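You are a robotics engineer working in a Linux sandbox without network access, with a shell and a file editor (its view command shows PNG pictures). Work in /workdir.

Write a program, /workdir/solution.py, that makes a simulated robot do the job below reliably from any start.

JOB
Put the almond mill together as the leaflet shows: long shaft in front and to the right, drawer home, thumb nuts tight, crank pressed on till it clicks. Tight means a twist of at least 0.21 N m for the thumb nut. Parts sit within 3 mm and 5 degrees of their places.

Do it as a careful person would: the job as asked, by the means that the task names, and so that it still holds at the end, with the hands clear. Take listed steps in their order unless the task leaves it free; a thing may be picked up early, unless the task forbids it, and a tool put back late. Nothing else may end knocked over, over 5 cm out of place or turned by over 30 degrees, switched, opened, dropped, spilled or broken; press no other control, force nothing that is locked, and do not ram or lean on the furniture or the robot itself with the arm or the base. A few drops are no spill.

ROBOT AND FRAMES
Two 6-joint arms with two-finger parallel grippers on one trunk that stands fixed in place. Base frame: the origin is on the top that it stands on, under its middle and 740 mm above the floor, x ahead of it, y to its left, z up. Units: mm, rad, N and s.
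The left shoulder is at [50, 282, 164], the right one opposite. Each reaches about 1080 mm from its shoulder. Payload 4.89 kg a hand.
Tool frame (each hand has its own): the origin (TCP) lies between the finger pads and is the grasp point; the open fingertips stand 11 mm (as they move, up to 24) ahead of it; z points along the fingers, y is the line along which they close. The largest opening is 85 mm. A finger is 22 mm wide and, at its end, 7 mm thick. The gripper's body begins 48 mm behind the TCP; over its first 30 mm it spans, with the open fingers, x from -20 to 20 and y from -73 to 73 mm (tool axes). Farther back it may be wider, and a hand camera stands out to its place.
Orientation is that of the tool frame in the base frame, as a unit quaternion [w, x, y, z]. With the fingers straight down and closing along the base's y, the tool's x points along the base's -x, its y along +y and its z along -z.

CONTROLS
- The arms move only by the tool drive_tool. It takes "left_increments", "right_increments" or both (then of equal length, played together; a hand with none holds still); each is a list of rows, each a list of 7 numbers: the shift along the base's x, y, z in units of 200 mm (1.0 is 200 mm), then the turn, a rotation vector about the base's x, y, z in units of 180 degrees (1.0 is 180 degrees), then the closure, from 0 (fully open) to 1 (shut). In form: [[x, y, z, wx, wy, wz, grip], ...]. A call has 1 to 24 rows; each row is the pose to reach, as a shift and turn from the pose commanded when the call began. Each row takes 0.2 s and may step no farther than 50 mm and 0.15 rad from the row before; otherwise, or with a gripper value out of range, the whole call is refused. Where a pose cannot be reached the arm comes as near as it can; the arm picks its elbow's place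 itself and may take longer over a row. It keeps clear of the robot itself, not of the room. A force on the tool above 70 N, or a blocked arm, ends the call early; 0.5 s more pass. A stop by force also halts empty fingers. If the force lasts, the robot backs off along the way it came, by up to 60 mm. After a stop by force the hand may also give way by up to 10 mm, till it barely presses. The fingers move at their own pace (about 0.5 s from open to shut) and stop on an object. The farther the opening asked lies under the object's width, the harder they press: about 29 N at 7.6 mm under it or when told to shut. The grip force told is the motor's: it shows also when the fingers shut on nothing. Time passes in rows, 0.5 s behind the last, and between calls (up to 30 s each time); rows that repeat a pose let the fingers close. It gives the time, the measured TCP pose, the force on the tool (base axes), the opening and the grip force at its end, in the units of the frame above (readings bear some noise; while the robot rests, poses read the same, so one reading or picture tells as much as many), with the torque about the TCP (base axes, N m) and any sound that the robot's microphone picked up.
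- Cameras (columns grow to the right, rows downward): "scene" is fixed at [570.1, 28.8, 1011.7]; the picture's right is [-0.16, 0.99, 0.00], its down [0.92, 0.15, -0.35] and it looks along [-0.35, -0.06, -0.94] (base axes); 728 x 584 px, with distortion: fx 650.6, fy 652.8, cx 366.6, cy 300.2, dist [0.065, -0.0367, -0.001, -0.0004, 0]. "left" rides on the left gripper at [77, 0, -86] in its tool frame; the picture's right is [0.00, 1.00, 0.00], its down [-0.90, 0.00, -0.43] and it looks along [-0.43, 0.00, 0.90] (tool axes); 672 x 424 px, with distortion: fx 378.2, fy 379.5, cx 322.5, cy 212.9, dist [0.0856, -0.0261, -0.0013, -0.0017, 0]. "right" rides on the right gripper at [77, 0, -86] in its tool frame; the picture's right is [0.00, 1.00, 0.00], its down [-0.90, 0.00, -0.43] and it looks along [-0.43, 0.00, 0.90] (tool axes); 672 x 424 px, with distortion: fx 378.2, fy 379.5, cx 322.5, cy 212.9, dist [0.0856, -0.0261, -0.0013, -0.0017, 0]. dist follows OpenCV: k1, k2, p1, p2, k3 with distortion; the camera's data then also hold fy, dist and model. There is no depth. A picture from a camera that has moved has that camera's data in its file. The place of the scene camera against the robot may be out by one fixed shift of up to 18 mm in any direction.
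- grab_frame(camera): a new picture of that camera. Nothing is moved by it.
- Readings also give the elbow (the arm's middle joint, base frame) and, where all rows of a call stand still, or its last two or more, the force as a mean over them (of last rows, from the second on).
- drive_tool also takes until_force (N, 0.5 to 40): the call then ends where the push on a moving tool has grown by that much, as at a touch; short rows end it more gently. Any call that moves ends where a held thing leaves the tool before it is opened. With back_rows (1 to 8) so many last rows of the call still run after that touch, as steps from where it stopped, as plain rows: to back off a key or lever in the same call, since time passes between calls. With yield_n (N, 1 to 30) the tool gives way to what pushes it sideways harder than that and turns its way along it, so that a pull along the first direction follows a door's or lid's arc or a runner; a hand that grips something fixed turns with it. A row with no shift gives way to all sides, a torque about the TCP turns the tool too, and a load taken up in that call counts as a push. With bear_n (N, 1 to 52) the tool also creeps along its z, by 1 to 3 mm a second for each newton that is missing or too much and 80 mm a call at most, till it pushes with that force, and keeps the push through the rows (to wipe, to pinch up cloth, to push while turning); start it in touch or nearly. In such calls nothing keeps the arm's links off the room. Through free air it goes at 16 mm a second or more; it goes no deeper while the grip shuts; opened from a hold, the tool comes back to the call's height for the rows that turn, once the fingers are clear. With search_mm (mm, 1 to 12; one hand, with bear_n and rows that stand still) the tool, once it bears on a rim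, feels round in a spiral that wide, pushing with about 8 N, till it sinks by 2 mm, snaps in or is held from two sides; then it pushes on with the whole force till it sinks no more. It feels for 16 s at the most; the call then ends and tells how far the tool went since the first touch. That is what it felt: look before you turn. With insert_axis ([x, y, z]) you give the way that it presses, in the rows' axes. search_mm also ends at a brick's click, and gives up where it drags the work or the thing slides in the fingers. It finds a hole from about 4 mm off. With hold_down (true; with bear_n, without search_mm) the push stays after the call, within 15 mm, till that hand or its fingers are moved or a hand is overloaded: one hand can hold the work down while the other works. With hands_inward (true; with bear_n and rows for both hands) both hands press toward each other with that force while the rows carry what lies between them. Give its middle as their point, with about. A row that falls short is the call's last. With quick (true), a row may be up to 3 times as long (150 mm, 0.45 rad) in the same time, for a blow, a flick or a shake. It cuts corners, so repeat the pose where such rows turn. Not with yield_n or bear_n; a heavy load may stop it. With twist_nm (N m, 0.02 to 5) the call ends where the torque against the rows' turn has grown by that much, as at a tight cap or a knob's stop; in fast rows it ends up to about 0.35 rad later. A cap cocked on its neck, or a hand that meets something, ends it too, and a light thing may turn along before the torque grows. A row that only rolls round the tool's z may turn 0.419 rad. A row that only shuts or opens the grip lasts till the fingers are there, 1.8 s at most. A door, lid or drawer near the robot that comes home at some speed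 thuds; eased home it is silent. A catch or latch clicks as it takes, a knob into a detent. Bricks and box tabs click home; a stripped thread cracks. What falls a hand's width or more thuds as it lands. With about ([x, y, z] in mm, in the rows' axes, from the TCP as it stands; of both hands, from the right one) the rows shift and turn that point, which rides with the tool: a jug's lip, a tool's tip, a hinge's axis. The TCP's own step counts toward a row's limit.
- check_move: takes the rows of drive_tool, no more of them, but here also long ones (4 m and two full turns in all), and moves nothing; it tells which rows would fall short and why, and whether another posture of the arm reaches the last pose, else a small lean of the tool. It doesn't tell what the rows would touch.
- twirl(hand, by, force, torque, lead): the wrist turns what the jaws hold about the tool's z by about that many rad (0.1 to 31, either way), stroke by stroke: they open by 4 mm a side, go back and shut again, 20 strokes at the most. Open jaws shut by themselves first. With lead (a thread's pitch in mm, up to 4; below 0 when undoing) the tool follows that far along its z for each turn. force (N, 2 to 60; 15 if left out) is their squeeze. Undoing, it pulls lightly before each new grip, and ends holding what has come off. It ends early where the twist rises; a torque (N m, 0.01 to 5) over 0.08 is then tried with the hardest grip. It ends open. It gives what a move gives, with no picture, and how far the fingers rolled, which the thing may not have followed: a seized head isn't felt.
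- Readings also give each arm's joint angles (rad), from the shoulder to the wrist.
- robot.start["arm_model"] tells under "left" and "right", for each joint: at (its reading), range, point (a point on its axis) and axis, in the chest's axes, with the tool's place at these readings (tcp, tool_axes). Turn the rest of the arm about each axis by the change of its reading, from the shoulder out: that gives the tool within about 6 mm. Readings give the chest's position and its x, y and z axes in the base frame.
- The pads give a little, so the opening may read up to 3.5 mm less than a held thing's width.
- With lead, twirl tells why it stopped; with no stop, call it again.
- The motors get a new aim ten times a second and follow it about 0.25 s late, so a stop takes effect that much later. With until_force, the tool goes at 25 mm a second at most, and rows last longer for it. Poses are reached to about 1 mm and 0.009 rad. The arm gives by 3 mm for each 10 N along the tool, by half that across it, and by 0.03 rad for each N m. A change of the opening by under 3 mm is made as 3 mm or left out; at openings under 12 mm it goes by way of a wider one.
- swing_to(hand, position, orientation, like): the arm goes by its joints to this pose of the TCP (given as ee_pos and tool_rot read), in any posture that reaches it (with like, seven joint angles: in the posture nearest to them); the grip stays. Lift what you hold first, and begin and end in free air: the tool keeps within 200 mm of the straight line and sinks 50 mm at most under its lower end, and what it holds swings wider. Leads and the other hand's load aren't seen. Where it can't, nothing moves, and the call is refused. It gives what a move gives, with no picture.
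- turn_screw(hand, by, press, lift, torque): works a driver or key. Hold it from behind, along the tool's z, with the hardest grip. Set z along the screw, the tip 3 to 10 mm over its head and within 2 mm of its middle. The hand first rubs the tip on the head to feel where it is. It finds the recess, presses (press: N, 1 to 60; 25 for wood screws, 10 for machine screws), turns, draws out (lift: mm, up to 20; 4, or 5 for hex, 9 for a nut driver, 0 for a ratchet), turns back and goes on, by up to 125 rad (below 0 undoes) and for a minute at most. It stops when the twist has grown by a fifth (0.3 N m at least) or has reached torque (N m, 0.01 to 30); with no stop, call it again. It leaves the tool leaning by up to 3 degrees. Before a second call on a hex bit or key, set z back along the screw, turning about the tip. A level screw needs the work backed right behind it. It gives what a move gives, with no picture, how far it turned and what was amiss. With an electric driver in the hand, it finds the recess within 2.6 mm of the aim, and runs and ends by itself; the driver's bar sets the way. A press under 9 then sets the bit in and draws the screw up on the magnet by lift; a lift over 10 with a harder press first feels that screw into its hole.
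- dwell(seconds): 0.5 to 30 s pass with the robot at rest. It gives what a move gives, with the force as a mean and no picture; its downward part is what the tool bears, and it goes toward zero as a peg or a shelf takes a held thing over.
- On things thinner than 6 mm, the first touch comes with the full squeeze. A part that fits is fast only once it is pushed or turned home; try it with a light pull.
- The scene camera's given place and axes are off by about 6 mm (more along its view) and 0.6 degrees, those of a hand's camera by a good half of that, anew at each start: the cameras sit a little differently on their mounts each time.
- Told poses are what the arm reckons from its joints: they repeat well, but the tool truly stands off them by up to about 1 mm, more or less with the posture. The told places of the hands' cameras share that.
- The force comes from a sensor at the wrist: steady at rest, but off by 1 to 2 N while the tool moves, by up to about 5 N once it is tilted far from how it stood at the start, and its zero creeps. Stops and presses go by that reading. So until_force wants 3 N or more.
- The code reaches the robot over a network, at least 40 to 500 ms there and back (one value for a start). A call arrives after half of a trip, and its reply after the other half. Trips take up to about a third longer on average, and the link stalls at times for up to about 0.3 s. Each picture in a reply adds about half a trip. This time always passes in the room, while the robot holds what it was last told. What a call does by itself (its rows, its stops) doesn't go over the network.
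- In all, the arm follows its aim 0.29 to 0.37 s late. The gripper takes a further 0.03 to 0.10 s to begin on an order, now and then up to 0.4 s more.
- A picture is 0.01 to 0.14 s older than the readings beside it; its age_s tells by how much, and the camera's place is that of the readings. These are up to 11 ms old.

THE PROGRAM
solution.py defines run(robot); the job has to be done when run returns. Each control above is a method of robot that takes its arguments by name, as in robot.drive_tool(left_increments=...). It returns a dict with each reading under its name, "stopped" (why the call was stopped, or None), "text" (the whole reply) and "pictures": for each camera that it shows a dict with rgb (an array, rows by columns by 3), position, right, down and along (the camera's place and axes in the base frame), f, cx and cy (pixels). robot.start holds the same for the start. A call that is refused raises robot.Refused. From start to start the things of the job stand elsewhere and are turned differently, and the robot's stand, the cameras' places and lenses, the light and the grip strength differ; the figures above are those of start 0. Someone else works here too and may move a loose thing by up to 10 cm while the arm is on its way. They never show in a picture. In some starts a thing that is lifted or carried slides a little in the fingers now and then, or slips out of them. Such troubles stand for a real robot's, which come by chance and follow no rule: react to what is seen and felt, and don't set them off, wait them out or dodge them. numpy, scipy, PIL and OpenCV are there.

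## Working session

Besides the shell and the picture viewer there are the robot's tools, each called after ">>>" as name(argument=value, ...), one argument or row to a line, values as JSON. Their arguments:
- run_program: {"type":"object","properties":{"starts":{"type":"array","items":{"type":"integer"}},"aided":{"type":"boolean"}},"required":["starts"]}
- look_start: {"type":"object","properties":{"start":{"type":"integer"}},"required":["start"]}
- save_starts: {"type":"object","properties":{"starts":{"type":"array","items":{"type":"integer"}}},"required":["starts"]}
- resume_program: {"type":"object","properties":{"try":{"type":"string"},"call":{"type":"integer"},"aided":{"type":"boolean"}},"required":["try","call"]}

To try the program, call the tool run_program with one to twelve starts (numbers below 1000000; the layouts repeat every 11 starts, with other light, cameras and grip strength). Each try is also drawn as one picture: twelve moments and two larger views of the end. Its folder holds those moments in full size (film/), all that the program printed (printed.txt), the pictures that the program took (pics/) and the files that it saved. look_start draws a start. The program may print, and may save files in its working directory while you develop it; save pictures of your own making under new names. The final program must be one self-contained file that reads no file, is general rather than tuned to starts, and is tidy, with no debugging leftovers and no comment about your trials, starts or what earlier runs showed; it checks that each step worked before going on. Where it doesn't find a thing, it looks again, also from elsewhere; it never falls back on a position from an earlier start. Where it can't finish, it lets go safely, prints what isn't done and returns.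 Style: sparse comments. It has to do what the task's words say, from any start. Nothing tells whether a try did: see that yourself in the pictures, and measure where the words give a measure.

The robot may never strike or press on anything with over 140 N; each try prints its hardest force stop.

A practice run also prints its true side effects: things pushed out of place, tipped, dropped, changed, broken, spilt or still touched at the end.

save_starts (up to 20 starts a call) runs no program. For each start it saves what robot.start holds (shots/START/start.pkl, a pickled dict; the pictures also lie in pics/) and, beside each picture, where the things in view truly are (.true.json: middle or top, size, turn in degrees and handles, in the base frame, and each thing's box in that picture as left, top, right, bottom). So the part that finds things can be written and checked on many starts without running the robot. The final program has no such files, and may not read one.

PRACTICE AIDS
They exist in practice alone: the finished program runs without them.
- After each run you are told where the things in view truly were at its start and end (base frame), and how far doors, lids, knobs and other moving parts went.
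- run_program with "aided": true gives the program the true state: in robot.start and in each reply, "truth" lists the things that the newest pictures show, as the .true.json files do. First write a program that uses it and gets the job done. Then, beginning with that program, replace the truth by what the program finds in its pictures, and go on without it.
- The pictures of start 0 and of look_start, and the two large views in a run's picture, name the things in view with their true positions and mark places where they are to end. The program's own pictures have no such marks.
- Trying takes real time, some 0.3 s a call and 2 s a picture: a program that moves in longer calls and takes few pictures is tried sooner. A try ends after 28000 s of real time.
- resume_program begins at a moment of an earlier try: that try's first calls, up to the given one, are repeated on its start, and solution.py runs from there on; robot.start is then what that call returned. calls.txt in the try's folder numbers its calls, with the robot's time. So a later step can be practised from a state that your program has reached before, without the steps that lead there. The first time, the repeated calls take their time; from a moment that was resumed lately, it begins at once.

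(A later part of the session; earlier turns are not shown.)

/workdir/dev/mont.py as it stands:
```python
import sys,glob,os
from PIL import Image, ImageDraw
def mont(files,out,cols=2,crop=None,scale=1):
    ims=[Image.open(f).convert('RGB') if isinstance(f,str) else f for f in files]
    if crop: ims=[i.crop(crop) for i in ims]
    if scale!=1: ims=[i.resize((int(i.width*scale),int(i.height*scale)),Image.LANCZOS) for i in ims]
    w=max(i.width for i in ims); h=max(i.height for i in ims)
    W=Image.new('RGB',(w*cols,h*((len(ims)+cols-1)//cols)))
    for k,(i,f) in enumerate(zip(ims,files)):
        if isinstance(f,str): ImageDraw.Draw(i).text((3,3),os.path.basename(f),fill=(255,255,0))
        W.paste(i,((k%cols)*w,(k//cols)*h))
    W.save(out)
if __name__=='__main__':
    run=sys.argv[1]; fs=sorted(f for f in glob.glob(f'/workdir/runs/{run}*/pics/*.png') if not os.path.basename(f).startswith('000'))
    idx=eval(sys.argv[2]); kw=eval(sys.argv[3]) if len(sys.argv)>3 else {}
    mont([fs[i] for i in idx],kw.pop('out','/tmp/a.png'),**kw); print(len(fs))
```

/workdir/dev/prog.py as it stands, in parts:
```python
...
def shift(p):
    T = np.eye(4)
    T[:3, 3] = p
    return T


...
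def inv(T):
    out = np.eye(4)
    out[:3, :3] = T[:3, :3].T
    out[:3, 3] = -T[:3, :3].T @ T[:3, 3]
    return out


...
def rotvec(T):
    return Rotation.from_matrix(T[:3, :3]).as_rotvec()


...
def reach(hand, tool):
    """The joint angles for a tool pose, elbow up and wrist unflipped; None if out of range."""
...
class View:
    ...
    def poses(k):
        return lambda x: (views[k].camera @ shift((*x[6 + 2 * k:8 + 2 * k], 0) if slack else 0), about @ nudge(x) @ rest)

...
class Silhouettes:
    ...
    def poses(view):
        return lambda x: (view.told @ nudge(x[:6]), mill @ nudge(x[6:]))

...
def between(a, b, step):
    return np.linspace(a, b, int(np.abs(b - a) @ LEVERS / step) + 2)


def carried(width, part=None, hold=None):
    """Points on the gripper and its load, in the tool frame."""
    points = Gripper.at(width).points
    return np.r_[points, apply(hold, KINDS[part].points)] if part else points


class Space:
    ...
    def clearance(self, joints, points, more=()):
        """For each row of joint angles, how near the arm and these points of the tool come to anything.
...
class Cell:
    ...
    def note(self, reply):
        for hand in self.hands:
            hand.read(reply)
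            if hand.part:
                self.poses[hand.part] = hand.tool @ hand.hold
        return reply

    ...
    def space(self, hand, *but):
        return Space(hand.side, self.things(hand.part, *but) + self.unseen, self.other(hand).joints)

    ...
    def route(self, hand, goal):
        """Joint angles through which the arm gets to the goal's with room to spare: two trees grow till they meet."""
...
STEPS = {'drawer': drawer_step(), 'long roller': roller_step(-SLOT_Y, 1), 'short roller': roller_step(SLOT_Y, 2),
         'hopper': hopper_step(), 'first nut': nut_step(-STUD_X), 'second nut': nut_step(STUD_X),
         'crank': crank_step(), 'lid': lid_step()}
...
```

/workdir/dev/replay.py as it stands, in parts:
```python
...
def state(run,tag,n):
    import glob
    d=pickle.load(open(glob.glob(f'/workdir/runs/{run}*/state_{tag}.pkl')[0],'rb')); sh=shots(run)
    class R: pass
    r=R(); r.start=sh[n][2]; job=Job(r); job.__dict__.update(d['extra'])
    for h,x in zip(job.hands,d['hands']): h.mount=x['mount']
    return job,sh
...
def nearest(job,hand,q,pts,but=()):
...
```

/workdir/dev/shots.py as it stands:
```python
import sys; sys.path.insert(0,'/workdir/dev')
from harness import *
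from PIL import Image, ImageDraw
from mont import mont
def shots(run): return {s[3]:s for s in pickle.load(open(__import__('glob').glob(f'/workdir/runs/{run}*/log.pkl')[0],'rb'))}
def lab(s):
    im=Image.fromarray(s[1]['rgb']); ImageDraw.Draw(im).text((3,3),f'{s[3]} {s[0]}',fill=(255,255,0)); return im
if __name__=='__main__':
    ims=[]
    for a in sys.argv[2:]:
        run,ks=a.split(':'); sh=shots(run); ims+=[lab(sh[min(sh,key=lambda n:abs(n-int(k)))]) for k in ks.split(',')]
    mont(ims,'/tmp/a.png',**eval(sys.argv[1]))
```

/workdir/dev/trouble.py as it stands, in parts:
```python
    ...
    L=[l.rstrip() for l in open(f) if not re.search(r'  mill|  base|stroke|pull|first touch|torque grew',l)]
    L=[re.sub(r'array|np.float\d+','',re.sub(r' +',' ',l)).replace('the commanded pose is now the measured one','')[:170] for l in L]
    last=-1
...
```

```bash
cd /workdir && sed -n 1,16p runs/033_start44/log.txt | cut -c1-150; cat > /tmp/a.py <<'EOF'
import sys; sys.path.insert(0,'/workdir/dev')
from replay import *
import time
job,sh=state('033_start44','crank',568)
for n,p in job.poses.items(): print(n,p[:3,3],np.degrees(rotvec(p))[2].round())
job.note(sh[568][2]); h=job.hands[1]; print(h.joints,h.tool, job.unseen and 'unseen')
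h.part='lid'; h.hold=inv(h.tool)@job.poses['lid']; h.span=h.width
h.tool=shift(20*Z)@h.tool; h.joints=reach('right',h.tool)
st=STEPS['lid']; pts=carried(h.width,'lid',h.hold)
for seat in st.seats:
    goal=job.poses['mill']@shift(st.hover)@seat@inv(h.hold); q=reach('right',goal); print('goal',q)
    if q is None: continue
    print(nearest(job,h,q,pts,('lid',)), nearest(job,h,h.joints,pts,('lid',)))
    print(job.space(h).clearance(np.array([h.joints,q]),pts))
    t=time.time()
    try: print(len(job.route(h,q)),time.time()-t)
    except NoWay as e: print(e,time.time()-t)
EOF
OMP_NUM_THREADS=1 timeout 500 python3 /tmp/a.py
```

```text
   8 mill [138.05  35.23  -0.  ] 0.4516007870805385
  17 mount left [-2.67 -3.61  6.59] mill [134.58  38.66   0.02]
  25 mount right [ 3.63 -0.44 -2.54] mill [134.63  39.66   0.02]
  25 search drawer (array([257.53, -95.98,   0.  ]), -80) 0.78
  25 search short roller (array([ 35.48, 245.53,  30.  ]), 62) 0.78
  25 search long roller (array([109.26, 205.88,  30.  ]), 61) 0.84
  25 search hopper (array([  60.12, -168.79,    0.  ]), 105) 0.79
  25 search lid (array([ 314.16, -273.67,    0.  ]), 142) 0.82
  25 search roller rest (array([ 71.61, 226.29,   0.  ]), 62) 0.8
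  25 search crank (array([290.53, 270.9 ,   9.  ]), 91) 0.87
  25 search first nut (array([285.74, 193.74,   0.  ]), 0) 0.69
  25 search second nut (array([320.29,  62.08,   0.  ]), 0) 0.79
  28 long ends [0.52 0.   0.07 0.  ]
  28 == state survey call 28 t 98.2
  28 plan drawer right [330. 310. 330.] room 5.0 lean 0 0
  32 glance drawer 16.6 [-0.51  0.41  0.19] 0.1 0.83
mill [134.63  39.66   0.02] 90.0
leaflet [-152.94  -64.06    0.  ] 90.0
drawer [134.23  39.66   8.02] 90.0
short roller [111.63  39.66  98.12] 81.0
long roller [157.63  39.66  98.12] 89.0
hopper [134.63  39.66 124.72] 90.0
lid [ 314.16 -273.67    0.  ] 142.0
roller rest [ 71.61 226.29   0.  ] 62.0
crank [157.62 129.96  98.11] 88.0
first nut [134.64 -28.34 127.72] 90.0
second nut [134.62 107.66 127.72] 90.0
[ 0.04 -0.25  2.65  2.4   1.56 -1.39] [[  -0.14   -0.99   -0.    313.4 ]
 [  -0.99    0.14    0.01 -274.1 ]
 [  -0.01    0.     -1.     44.5 ]
 [   0.      0.      0.      1.  ]] []
goal [ 1.12 -0.08  1.92  1.85  1.57  0.59]
[(16.2, 'tool[ 26. -13.  44.]', 'hopper'), (40.0, 'link3', 'leaflet'), (60.5, 'tool[-12.  20.  45.]', 'second nut')] [(61.2, 'wrist', 'own2'), (61.3, 'wrist', 'own1'), (65.1, 'tool[ 101.  -14. -104.]', 'kerb')]
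[22.5  16.23]
4 27.109941244125366
goal [ 1.11 -0.07  1.91  1.83  1.57 -2.56]
[(16.2, 'tool[-48.  -1.  45.]', 'hopper'), (39.2, 'link3', 'leaflet'), (60.5, 'tool[ 12. -21.  44.]', 'second nut')] [(61.2, 'wrist', 'own2'), (61.3, 'wrist', 'own1'), (65.1, 'tool[ 101.  -14. -104.]', 'kerb')]
[22.5  16.23]
5 16.951918840408325
```

View /workdir/runs/033_start44/film.png

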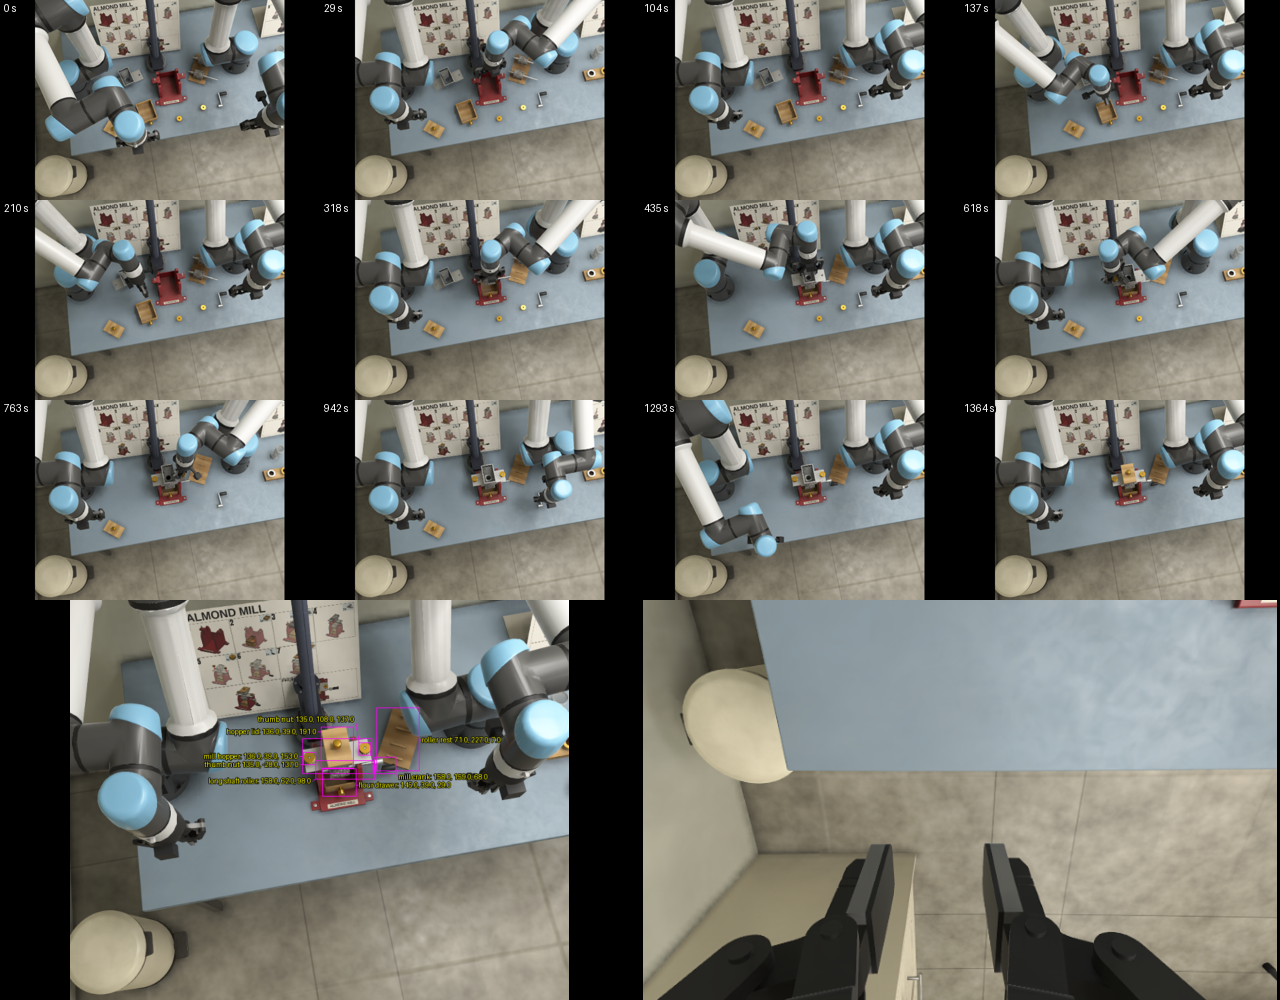

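```bash
cd /workdir && cat >> /tmp/a.py <<'EOF'
EOF
sed -i '/^for seat in st.seats/,$d' /tmp/a.py && cat >> /tmp/a.py <<'EOF'
print(job.hands[0].joints, job.hands[0].tool[:3,3])
goal=job.poses['mill']@shift(st.hover)@st.seats[0]@inv(h.hold); q=reach('right',goal)
for x in np.linspace(h.joints,q,14): print(x, job.space(h).clearance(x,pts).round(1), nearest(job,h,x,pts,('lid',)))
EOF
OMP_NUM_THREADS=1 timeout 500 python3 /tmp/a.py | tail -15
```

```text
[-0.09 -0.57  2.01  1.44  1.57 -0.08] [329.9 310.  329.5]
[ 0.04 -0.32  2.62  2.3   1.56 -1.39] [22.5] [(61.2, 'wrist', 'own2'), (61.3, 'wrist', 'own1'), (65.1, 'tool[ 101.  -14. -104.]', 'kerb')]
[ 0.12 -0.3   2.56  2.26  1.56 -1.24] [24.] [(59.6, 'link6', 'kerb'), (69.9, 'link5', 'kerb'), (82.0, 'wrist', 'own2')]
[ 0.21 -0.28  2.51  2.23  1.57 -1.09] [24.] [(58.5, 'link6', 'kerb'), (72.7, 'link5', 'kerb'), (86.6, 'tool', 'own5')]
[ 0.29 -0.26  2.46  2.19  1.57 -0.94] [24.] [(66.9, 'link6', 'kerb'), (83.7, 'link5', 'kerb'), (86.9, 'tool', 'own5')]
[ 0.37 -0.24  2.4   2.16  1.57 -0.78] [24.] [(83.4, 'link6', 'kerb'), (86.3, 'tool', 'own5'), (92.2, 'link3', 'leaflet')]
[ 0.46 -0.23  2.35  2.13  1.57 -0.63] [24.] [(83.1, 'link3', 'leaflet'), (87.0, 'tool', 'own5'), (105.7, 'link6', 'kerb')]
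[ 0.54 -0.21  2.3   2.09  1.57 -0.48] [24.] [(74.2, 'link3', 'leaflet'), (89.8, 'tool', 'own5'), (108.1, 'tool[25. 49. 33.]', 'hopper')]
[ 0.62 -0.19  2.24  2.06  1.57 -0.32] [24.] [(65.9, 'link3', 'leaflet'), (77.1, 'tool[25. 49. 33.]', 'hopper'), (81.0, 'tool[25. 49. 33.]', 'mill')]
[ 0.71 -0.17  2.19  2.02  1.57 -0.17] [24.] [(47.7, 'tool[25. 49. 38.]', 'mill'), (48.6, 'tool[25. 49. 38.]', 'hopper'), (58.0, 'link3', 'leaflet')]
[ 0.79 -0.15  2.13  1.99  1.57 -0.02] [24.] [(26.1, 'tool[25. 49. 38.]', 'mill'), (32.7, 'tool[25. 49. 38.]', 'hopper'), (42.8, 'tool[25. 49. 38.]', 'first nut')]
[ 0.87 -0.13  2.08  1.95  1.57  0.13] [11.] [(11.0, 'tool[18. 45. 33.]', 'hopper'), (30.2, 'tool[16. 36. 44.]', 'mill'), (30.7, 'tool[37. 30. 38.]', 'first nut')]
[ 0.95 -0.11  2.03  1.92  1.57  0.29] [-0.1] [(-0.1, 'tool[27. 34. 38.]', 'hopper'), (26.4, 'tool[47. -1. 44.]', 'first nut'), (30.7, 'tool[47. -1. 44.]', 'mill')]
[ 1.04 -0.1   1.97  1.88  1.57  0.44] [2.6] [(2.6, 'tool[-26.  12.  45.]', 'hopper'), (32.3, 'link3', 'leaflet'), (39.8, 'tool[40. -5. 44.]', 'first nut')]
[ 1.12 -0.08  1.92  1.85  1.57  0.59] [16.2] [(16.2, 'tool[ 26. -13.  44.]', 'hopper'), (40.0, 'link3', 'leaflet'), (60.5, 'tool[-12.  20.  45.]', 'second nut')]
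```

```bash
cd /workdir && sed -i '/^for x in np.linspace/,$d' /tmp/a.py && cat >> /tmp/a.py <<'EOF'
for hh in (15,30,60,90):
    w=reach('right',shift(hh*Z)@goal); print(hh,w,job.space(h).clearance(w,pts),nearest(job,h,w,pts,('lid',)))
    print(job.space(h).clearance(between(h.joints,w,40),pts).round(0))
    print(job.space(h).clearance(between(q,w,12),pts).round(0))
EOF
OMP_NUM_THREADS=1 timeout 500 python3 /tmp/a.py | tail -12
```

```text
15 [ 1.12 -0.09  1.89  1.81  1.57  0.59] [21.96] [(31.2, 'tool[43.  6. 44.]', 'hopper'), (40.0, 'link3', 'leaflet'), (73.9, 'tool[ 12. -21.  44.]', 'first nut')]
[23. 24. 24. 24. 24. 24. 24. 24. 24. 24. 24. 24. 24. 24. 24. 24. 24. 24. 24. 24. 24. 24. 24. 24. 24. 14.  4. -1.  1.  7. 13. 14. 18. 22.]
[16. 21. 22. 22.]
30 [ 1.12 -0.09  1.86  1.77  1.57  0.59] [21.96] [(40.0, 'link3', 'leaflet'), (46.2, 'tool[47. -1. 44.]', 'hopper'), (82.2, 'tool[ 101.   14. -104.]', 'post1')]
[23. 24. 24. 24. 24. 24. 24. 24. 24. 24. 24. 24. 24. 24. 24. 24. 24. 24. 24. 24. 24. 24. 24. 24. 24. 13.  7.  7. 13. 17. 15. 14. 18. 22.]
[16. 22. 22. 22. 22. 22.]
60 [ 1.12 -0.11  1.79  1.69  1.57  0.59] [21.96] [(40.0, 'link3', 'leaflet'), (76.2, 'tool[43.  6. 44.]', 'hopper'), (88.8, 'tool[ 101.   14. -104.]', 'post1')]
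[23. 24. 24. 24. 24. 24. 24. 24. 24. 24. 24. 24. 24. 24. 24. 24. 24. 24. 24. 24. 24. 24. 24. 24. 24. 24. 23. 24. 21. 19. 17. 15. 14. 18. 22.]
[16. 22. 22. 22. 22. 22. 22. 22. 22. 22. 22.]
90 [ 1.12 -0.11  1.72  1.61  1.57  0.59] [21.96] [(40.0, 'link3', 'leaflet'), (94.9, 'tool', 'own5'), (95.4, 'tool[ 101.   14. -104.]', 'post1')]
[23. 24. 24. 24. 24. 24. 24. 24. 24. 24. 24. 24. 24. 24. 24. 24. 24. 24. 24. 24. 24. 24. 24. 24. 24. 24. 24. 24. 24. 23. 21. 19. 17. 15. 15. 18. 22.]
[16. 22. 22. 22. 22. 22. 22. 22. 22. 22. 22. 22. 22. 22. 22.]
```

```bash
cd /workdir && sed -n '/state second_nut/,/state crank/p' runs/033_start44/log.txt | sed 's/the commanded pose is now the measured one//; s/array//g; s/  */ /g' | cut -c1-170; python3 dev/shots.py "dict(cols=3,scale=0.8)" 033_start44:486,491,493,514,523,548
```

```text
 479 == state second_nut call 479 t 935.6
 479 plan crank left [ 330. -310. 330.] room 5.0 lean 10 40
 482 glance crank 19.2 [ 0.54 -0.64 -0.07] 0.1 0.65
 486 glance crank 5.8 [-0.05 -2.66 0.23] 0.1 0.54
 489 held (([0.16, 0.49, 0.24]), ([ 0.07, 0.6 , -0.16]), 0.53) (([ 0.61, 0.55, 10.59]), ([-0.01, 14.01, -0.38]), 0.66)
 489 mill [ 1.48 -1.23 0.19] 0.77
 489 base [0.23 0.5 0.01] [ 0. -0. 0.05] 0.52
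 491 held (([ 0.13, 0.11, -0.12]), ([ 0.15, -0.39, 0.39]), 0.63) (([-1.57, 0.16, -4.13]), ([-0.12, -7.55, 0.37]), 0.58)
 491 mill [ 1.61 -1.19 0.27] 0.76
 491 base [-0.61 0.18 0.1 ] [ 0. -0.01 0.17] 0.56
 493 held (([-0.12, -0.18, 0.33]), ([-0.12, 0.46, -0.01]), 0.63) (([-0.05, -0.26, -0.9 ]), ([-0.1 , -0.51, 0.07]), 0.65)
 493 mill [ 1.74 -1.42 0.07] 0.71
 493 base [-0.58 -0.17 0.07] [ 0. -0. 0.14] 0.51
 495 held (([ 0. , 0.02, -0.12]), ([-0.03, -0.28, -0.05]), 0.64) (([-1.11, -0.31, -7.21]), ([ 0.77, -8.69, -0.12]), 0.61)
 495 mill [ 1.65 -1.09 0.11] 0.76
 495 base [-0.45 0.34 0.07] [ 0. -0.01 0.08] 0.46
 498 [498] extra {'the left tool went since the first touch': [8.5, -0.6, 4.9]}
 498 seat crank short -11.6 [-11.58 -5.02 9.41] [-2. 7.5 0.8]
 499 press 1.5 4.5 -0.0 [-3.6 12. 1.1] [ 0.25 -0.19 -0.14] 5.8 None
 500 press 3.0 12.4 0.1 [-1.7 19.9 2.1] [ 0.28 -0.16 -0.08] 5.8 None
 501 press 4.5 16.4 0.2 [-0.9 23.9 2.2] [ 0.35 -0.17 -0.07] 5.8 None
 502 press 6.0 24.6 0.3 [-2.5 32.1 3.9] [ 0.38 -0.2 -0.07] 5.8 None
 503 press 7.5 28.5 0.3 [-1.6 36. 4.4] [ 0.42 -0.18 -0.05] 5.8 None
 504 press 9.0 32.9 0.4 [-1.8 40.4 8.1] [ 0.41 -0.22 -0.05] 5.8 None
 505 press 10.5 40.2 0.5 [-0.2 47.7 9.2] [ 0.48 -0.19 -0.02] 5.8 None
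 508 held (([ 0.28, 0.21, -0.33]), ([-0.04, -0.44, 0.1 ]), 0.63) (([0.37, 0.26, 1.19]), ([-0.15, 0.92, 0.07]), 0.64)
 508 mill [ 1.62 -1.13 0.21] 0.73
 508 base [ 0.27 -0.03 0.04] [-0. 0. 0.15] 0.51
 510 held (([ 0.13, 0.19, -0.74]), ([-0.08, -1.16, -0.08]), 0.68) (([-1.6 , 0.31, 2.89]), ([ 0.11, -0.84, -0.1 ]), 0.6)
 510 mill [ 1.63 -1.21 0.16] 0.73
 510 base [0.22 0.05 0.06] [ 0. -0. 0.16] 0.47
 512 held (([-0.28, -0.19, 0.03]), ([-0.07, -0.02, 0.01]), 0.66) (([-0.3 , -0.19, -0.09]), ([-0.08, -0.16, 0.01]), 0.66)
 512 mill [ 1.68 -1.41 0.03] 0.74
 512 base [0.3 0.05 0.04] [-0. 0. 0.14] 0.48
 514 held (([-0.12, -0.16, -0.22]), ([-0.03, -0.07, 0.08]), 0.65) (([-1.89, -0.11, 1.25]), ([ 0.16, -1.75, 0.05]), 0.62)
 514 mill [ 1.79 -1.16 0.25] 0.75
 514 base [0.3 0.55 0.03] [-0. -0.01 -0.02] 0.44
 517 [517] extra {'the left tool went since the first touch': [-0.7, -0.1, -2.4]}
 517 seat crank short 12.5 [12.5 -0.24 -2.95] [-2.8 8.7 3.6]
 519 held (([-0.07, -0.12, -0.07]), ([-0.25, -0.14, -0.08]), 0.66) (([-1.98, -0.06, 1.5 ]), ([ 0.05, -1.96, -0.06]), 0.57)
 519 mill [ 1.67 -1.25 0.19] 0.77
 519 base [ 0.16 -0.31 0.07] [-0. -0.01 -0.02] 0.49
 521 held (([-0.14, 0.06, 0.02]), ([-0.06, -0.07, 0.02]), 0.66) (([-2.04, 0.15, 1.62]), ([ 0.16, -1.84, 0. ]), 0.56)
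 521 mill [ 1.48 -1. 0.31] 0.75
 521 base [ 0.25 -0.25 0.1 ] [ 0. -0.01 0.07] 0.49
 523 held (([-0.23, -0.11, -0.11]), ([ 0.04, -0.16, 0.08]), 0.64) (([-2.17, -0. , 1.51]), ([ 0.19, -1.95, 0.03]), 0.58)
 523 mill [ 1.58 -1.2 0.3 ] 0.75
 523 base [ 0.31 -0.3 0.09] [ 0. -0.01 0.04] 0.47
 526 [526] extra {'the left tool went since the first touch': [0.1, 0.1, -3.0]}
 526 seat crank short 12.4 [12.43 -1.39 -2.51] [-3.3 5.3 1.4]
 527 PRINT Trying again: the crank does not go in.
 538 spot crank [290. 270. 9.] 3 (([293.79, 269.68, 9. ]), 0, 0.0) 0.79
 538 plan crank left [ 330. -310. 330.] room 5.0 lean 0 30
 540 glance crank 19.8 [ 1.3 -1.04 -0.2 ] 0.3 0.77
 544 glance crank 5.8 [ 0.23 -1.93 0.33] 0.1 0.53
 547 held (([ 0.44, 0.5 , -0.49]), ([0.66, 0.43, 0.18]), 0.63) (([ 0.32, 0.66, -0.18]), ([0.19, 0.17, 0.11]), 0.59)
 547 mill [ 1.79 -1.17 0.31] 0.74
 547 base [ 0.28 0.35 -0.01] [-0. -0. -0.04] 0.41
 549 held (([ 0.42, -0.44, -0.44]), ([0.66, 0.3 , 0.14]), 0.66) (([ 0.43, -0.45, -0.4 ]), ([0.75, 0.43, 0.14]), 0.67)
 549 mill [ 1.64 -1.41 0.42] 0.74
 549 base [0.28 0.28 0.01] [-0. -0.01 -0.08] 0.43
 552 seat crank short 0.1 [-0.03 0.16 -0.2 ] [-1.6 0.8 -1.2]
 553 press 1.5 3.8 0.1 [-2.7 4.6 0.4] [-0.05 -0.15 -0.1 ] 5.8 None
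 554 press 3.0 10.0 0.5 [-2.9 10.8 -0.3] [ 0.1 -0.14 -0.12] 5.8 None
 555 press 4.5 13.5 1.1 [-2.6 14.3 0.3] [ 0.22 -0.18 -0.09] 5.8 None
 556 [556] extra {'heard': 'snap'}
 556 press 6.0 15.8 2.3 [-3.8 16.6 -0.2] [ 0.26 -0.17 -0.12] 5.8 snap
 560 check crank [-0.49 0.44 0.07] [-120.55 -0.12 0.16] 0.73
 560 == state crank call 560 t 1094.6
```

View /tmp/a.png

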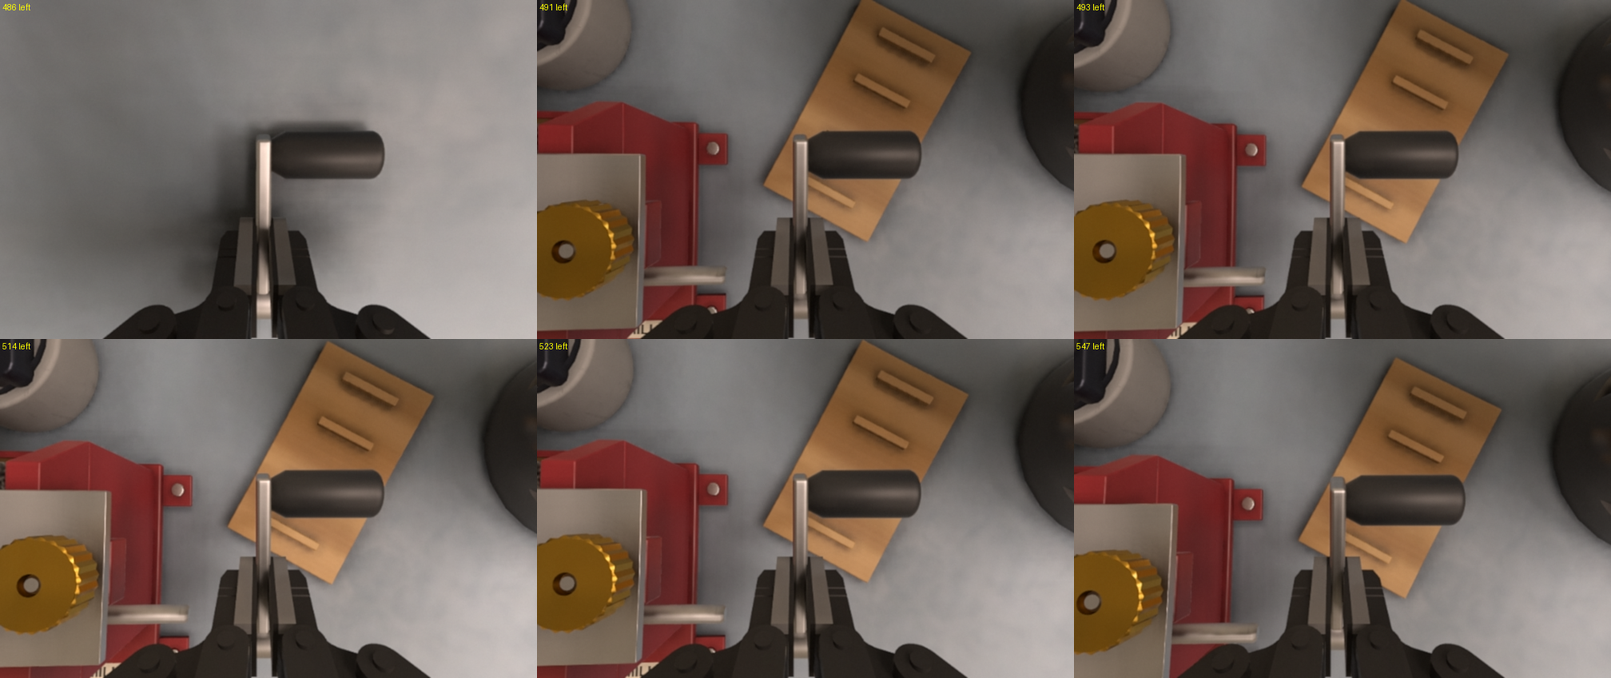

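```bash
cd /workdir && sed -n '/state crank/,/does not go in/p' runs/033_start36/log.txt | sed 's/the commanded pose is now the measured one//; s/array//g; s/  */ /g' | cut -c1-150 | head -24; python3 dev/shots.py "dict(cols=3,scale=0.8)" 033_start42:389,392 033_start37:369,376 033_start36:601,604,606,622,628
```

```text
 593 == state crank call 593 t 976.8
 593 plan lid right [330. 310. 330.] room 5.0 lean 15 15
 597 glance lid 32.5 [-0.51 0.47 0.12] 0.1 0.87
 601 glance lid 19.6 [-0.36 -0.22 -0.15] 0.1 0.86
 604 held (([ 0.13, -0.21, -1. ]), ([ 0.18, -0.34, -0.33]), 0.64) (([ 0.16, -0.22, -1.13]), ([ 0.16, -0.32, -0.38]), 0.66)
 604 mill [ 0.09 -0.12 -0.07] 0.7
 604 base [0.52 0.82 0.39] [ 0. 0. -0.41] 0.66
 606 held (([-0.04, 0.08, -0.39]), ([-0.08, -0.27, -0.13]), 0.64) (([-0.03, 0.07, -0.4 ]), ([ 0. , -0.19, -0.14]), 0.64)
 606 mill [ 0.19 -0.24 -0.06] 0.71
 606 base [0.57 0.83 0.4 ] [ 0. 0. -0.41] 0.72
 608 held (([-0.33, -0.4 , -0.45]), ([ 0.34, -0.83, -0.01]), 0.65) (([-0.26, -0.44, -0.62]), ([ 0.27, -0.49, -0.05]), 0.65)
 608 mill [ 0.29 -0.45 -0.05] 0.73
 608 base [0.51 0.82 0.29] [ 0. -0. -0.4] 0.63
 610 held (([ 0.01, -0.05, -0.09]), ([ 0.04, -0.18, 0.1 ]), 0.63) (([ 0.07, -0.07, -0.21]), ([0.03, 0.12, 0.09]), 0.62)
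 610 mill [ 0.35 -0.31 -0.04] 0.74
 610 base [0.55 0.75 0.39] [ 0. 0.01 -0.43] 0.75
 613 [613] drive_tool stopped: stopped in row 2 (right hand): it sank and bears again, or is held from two sides; 
 613 [613] extra {'the right tool went since the first touch': [0.8, 1.4, 0.0]}
 613 seat lid short 6.4 [ 0.71 -0.67 6.41] [-0.8 0.1 0.9]
 615 held (([-0.46, 0.11, -0.84]), ([ 0.14, -0.69, -0.29]), 0.66) (([-0.41, 0.13, -0.76]), ([ 0.06, -0.23, -0.36]), 0.63)
 615 mill [ 0.19 -0.25 -0.12] 0.72
 615 base [0.6 0.74 0.39] [ 0. -0. -0.39] 0.71
 617 held (([ 0.07, -0.13, 0.46]), ([0.12, 0.33, 0.04]), 0.65) (([ 0.05, -0.11, 0.52]), ([0.06, 0.2 , 0.02]), 0.64)
 617 mill [ 0.15 -0.32 0.03] 0.74
```

View /tmp/a.png

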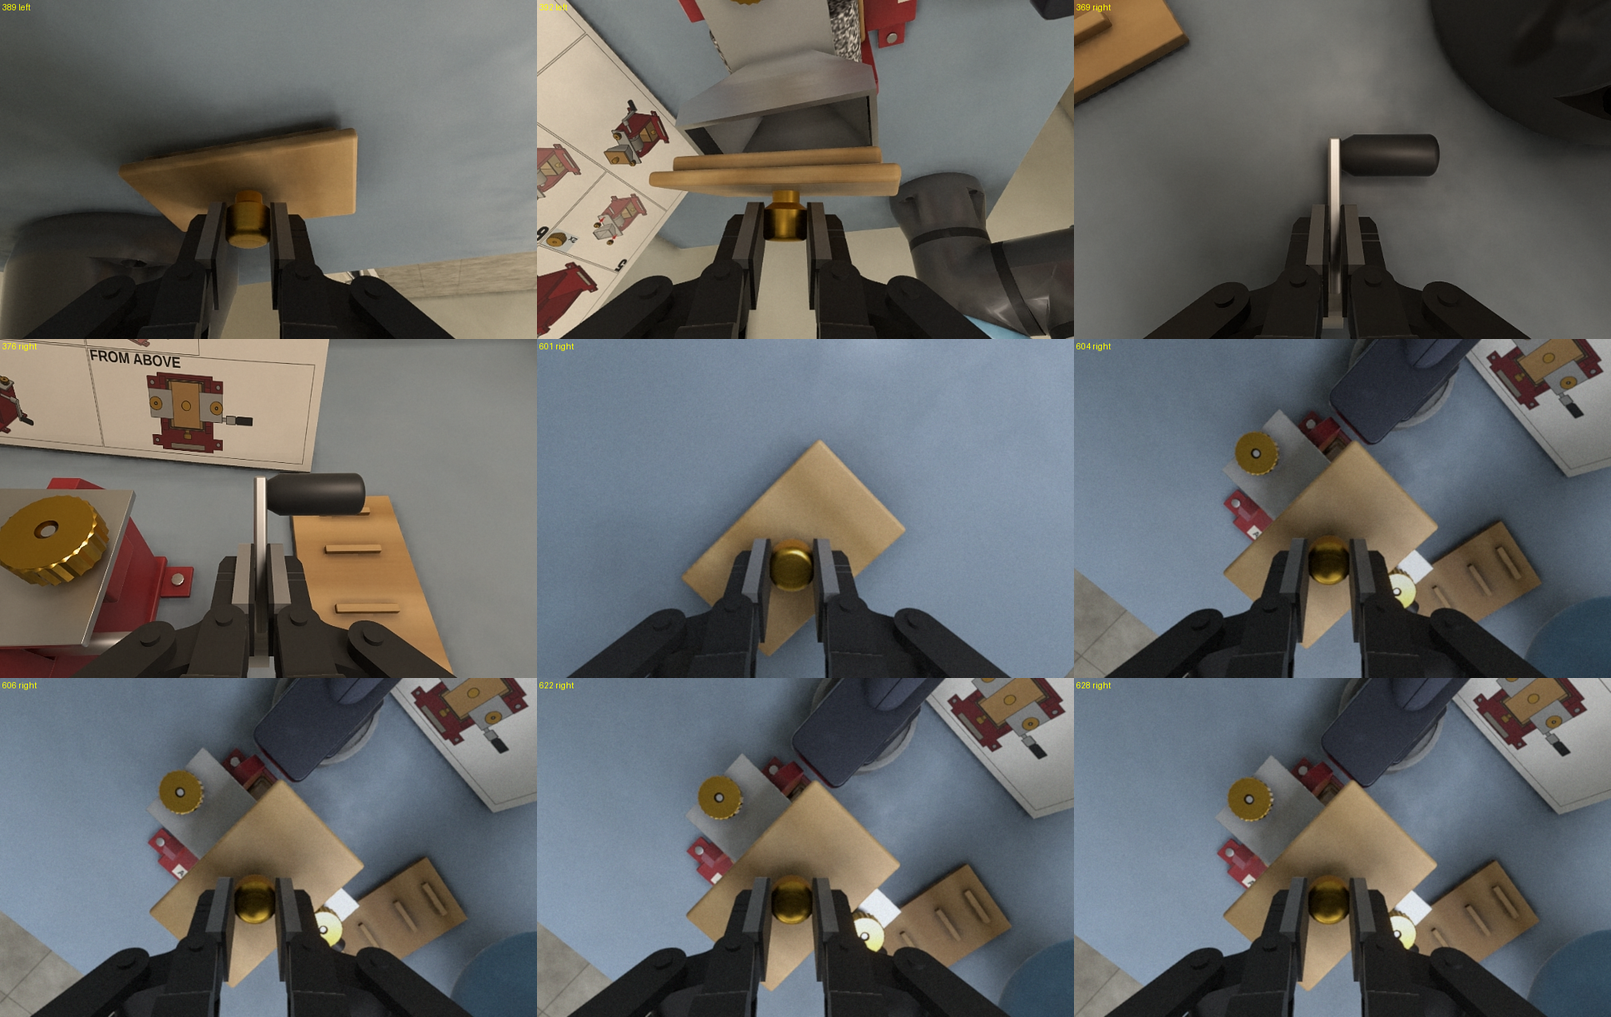

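```bash
cd /workdir && cat dev/shots.py dev/data.py | head -90
```

```text
import sys; sys.path.insert(0,'/workdir/dev')
from harness import *
from PIL import Image, ImageDraw
from mont import mont
def shots(run): return {s[3]:s for s in pickle.load(open(__import__('glob').glob(f'/workdir/runs/{run}*/log.pkl')[0],'rb'))}
def lab(s):
    im=Image.fromarray(s[1]['rgb']); ImageDraw.Draw(im).text((3,3),f'{s[3]} {s[0]}',fill=(255,255,0)); return im
if __name__=='__main__':
    ims=[]
    for a in sys.argv[2:]:
        run,ks=a.split(':'); sh=shots(run); ims+=[lab(sh[min(sh,key=lambda n:abs(n-int(k)))]) for k in ks.split(',')]
    mont(ims,'/tmp/a.png',**eval(sys.argv[1]))
import sys; sys.path.insert(0,'/workdir/dev')
import json,pickle,glob,numpy as np
from prog import *
def truth(layout):
    T={}; nuts=[]
    rows={}
    for s in range(layout%11,20,11):
        for t in json.load(open(f'/workdir/shots/{s}/pics/000_scene.true.json'))['things']:
            if t['name']=='thumb nut':
                if t['centre'] not in nuts: nuts.append(t['centre'])
            else: rows[t['name']]=(t['centre'][0],t['centre'][1],t['yaw'])
    L=layout%11
    extra={0:{'roller rest':(71,227,62),'leaflet':(-166,-61,88)},1:{'roller rest':(237,-138,-102)},3:{'roller rest':(103,225,80)},5:{'mill crank':(78,-304,8)},6:{'roller rest':(229,-191,-94)},9:{'roller rest':(269,-234,-98)}}
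    rows.update(extra.get(L,{}))
    def at(n,dyaw=0,off=(0,0),z=0,yaw=None):
        x,y,a=rows[n]; return shift((x,y,z))@turn(np.radians((a if yaw is None else yaw)+dyaw)*Z)@shift((*off,0))
    ry=rows['roller rest'][2]
    T={'drawer':at('flour drawer',0,(0,10)),'long roller':at('long shaft roller',0,(-23,0),30,ry),'short roller':at('short shaft roller',0,(0,0),30,ry),'roller rest':at('roller rest'),
       'hopper':at('mill hopper'),'lid':at('hopper lid'),'crank':at('mill crank',-90,(-29.7,-30),9),'nut 1':shift((*nuts[0][:2],0)),'nut 2':shift((*nuts[1][:2],0))}
    if 'leaflet' in rows: T['leaflet']=at('leaflet')
    return T
def tool_of(r,h):
    w,x,y,z=r[h+'_tool_rot']; T=shift(r[h+'_ee_pos']); T[:3,:3]=Rotation.from_quat([x,y,z,w]).as_matrix(); return T
def blockers(r):
    out=list(POST)
    for h in INWARD:
        ch,_=links(h,np.delete(r[h+'_joint angles'],2))
        out+=[(Shape([Rod('robot',a[0]-.7*rad*unit(b[0]-a[0])*(i>1),b[0]+.7*rad*unit(b[0]-a[0])*(0<i<8),rad-2) for i,(a,b,rad) in enumerate(ch)]),np.eye(4)),(Gripper.at(r[h+"_gripper_width"]).fingers,tool_of(r,h))]
    return out
def err(k,A,B):
    d=norm((apply(A,k.shape.middle)-apply(B,k.shape.middle))[:2]); a=rotvec(inv(A)@B)[2]
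    a=0 if k.period==0 else (a+k.period/2)%k.period-k.period/2
    return d,np.degrees(a)
from PIL import Image
def overlay(v,items,scale=2,crop=None):
    im=cv2.resize(v.rgb,None,fx=scale,fy=scale,interpolation=cv2.INTER_CUBIC)
    for i,(S,T) in enumerate(items):
        m=v.match(S,v.camera,T,[b for b in v.blockers+items[:i]+items[i+1:] if b[0] is not S],2)
        if m:
            for u in v.project(apply(T,m[0])): cv2.circle(im,(int((u[0]+.5)*scale*16-8),int((u[1]+.5)*scale*16-8)),12,(0,255,0),-1,cv2.LINE_AA,4)
    im=Image.fromarray(im); return im.crop([c*scale for c in crop]) if crop else im
```

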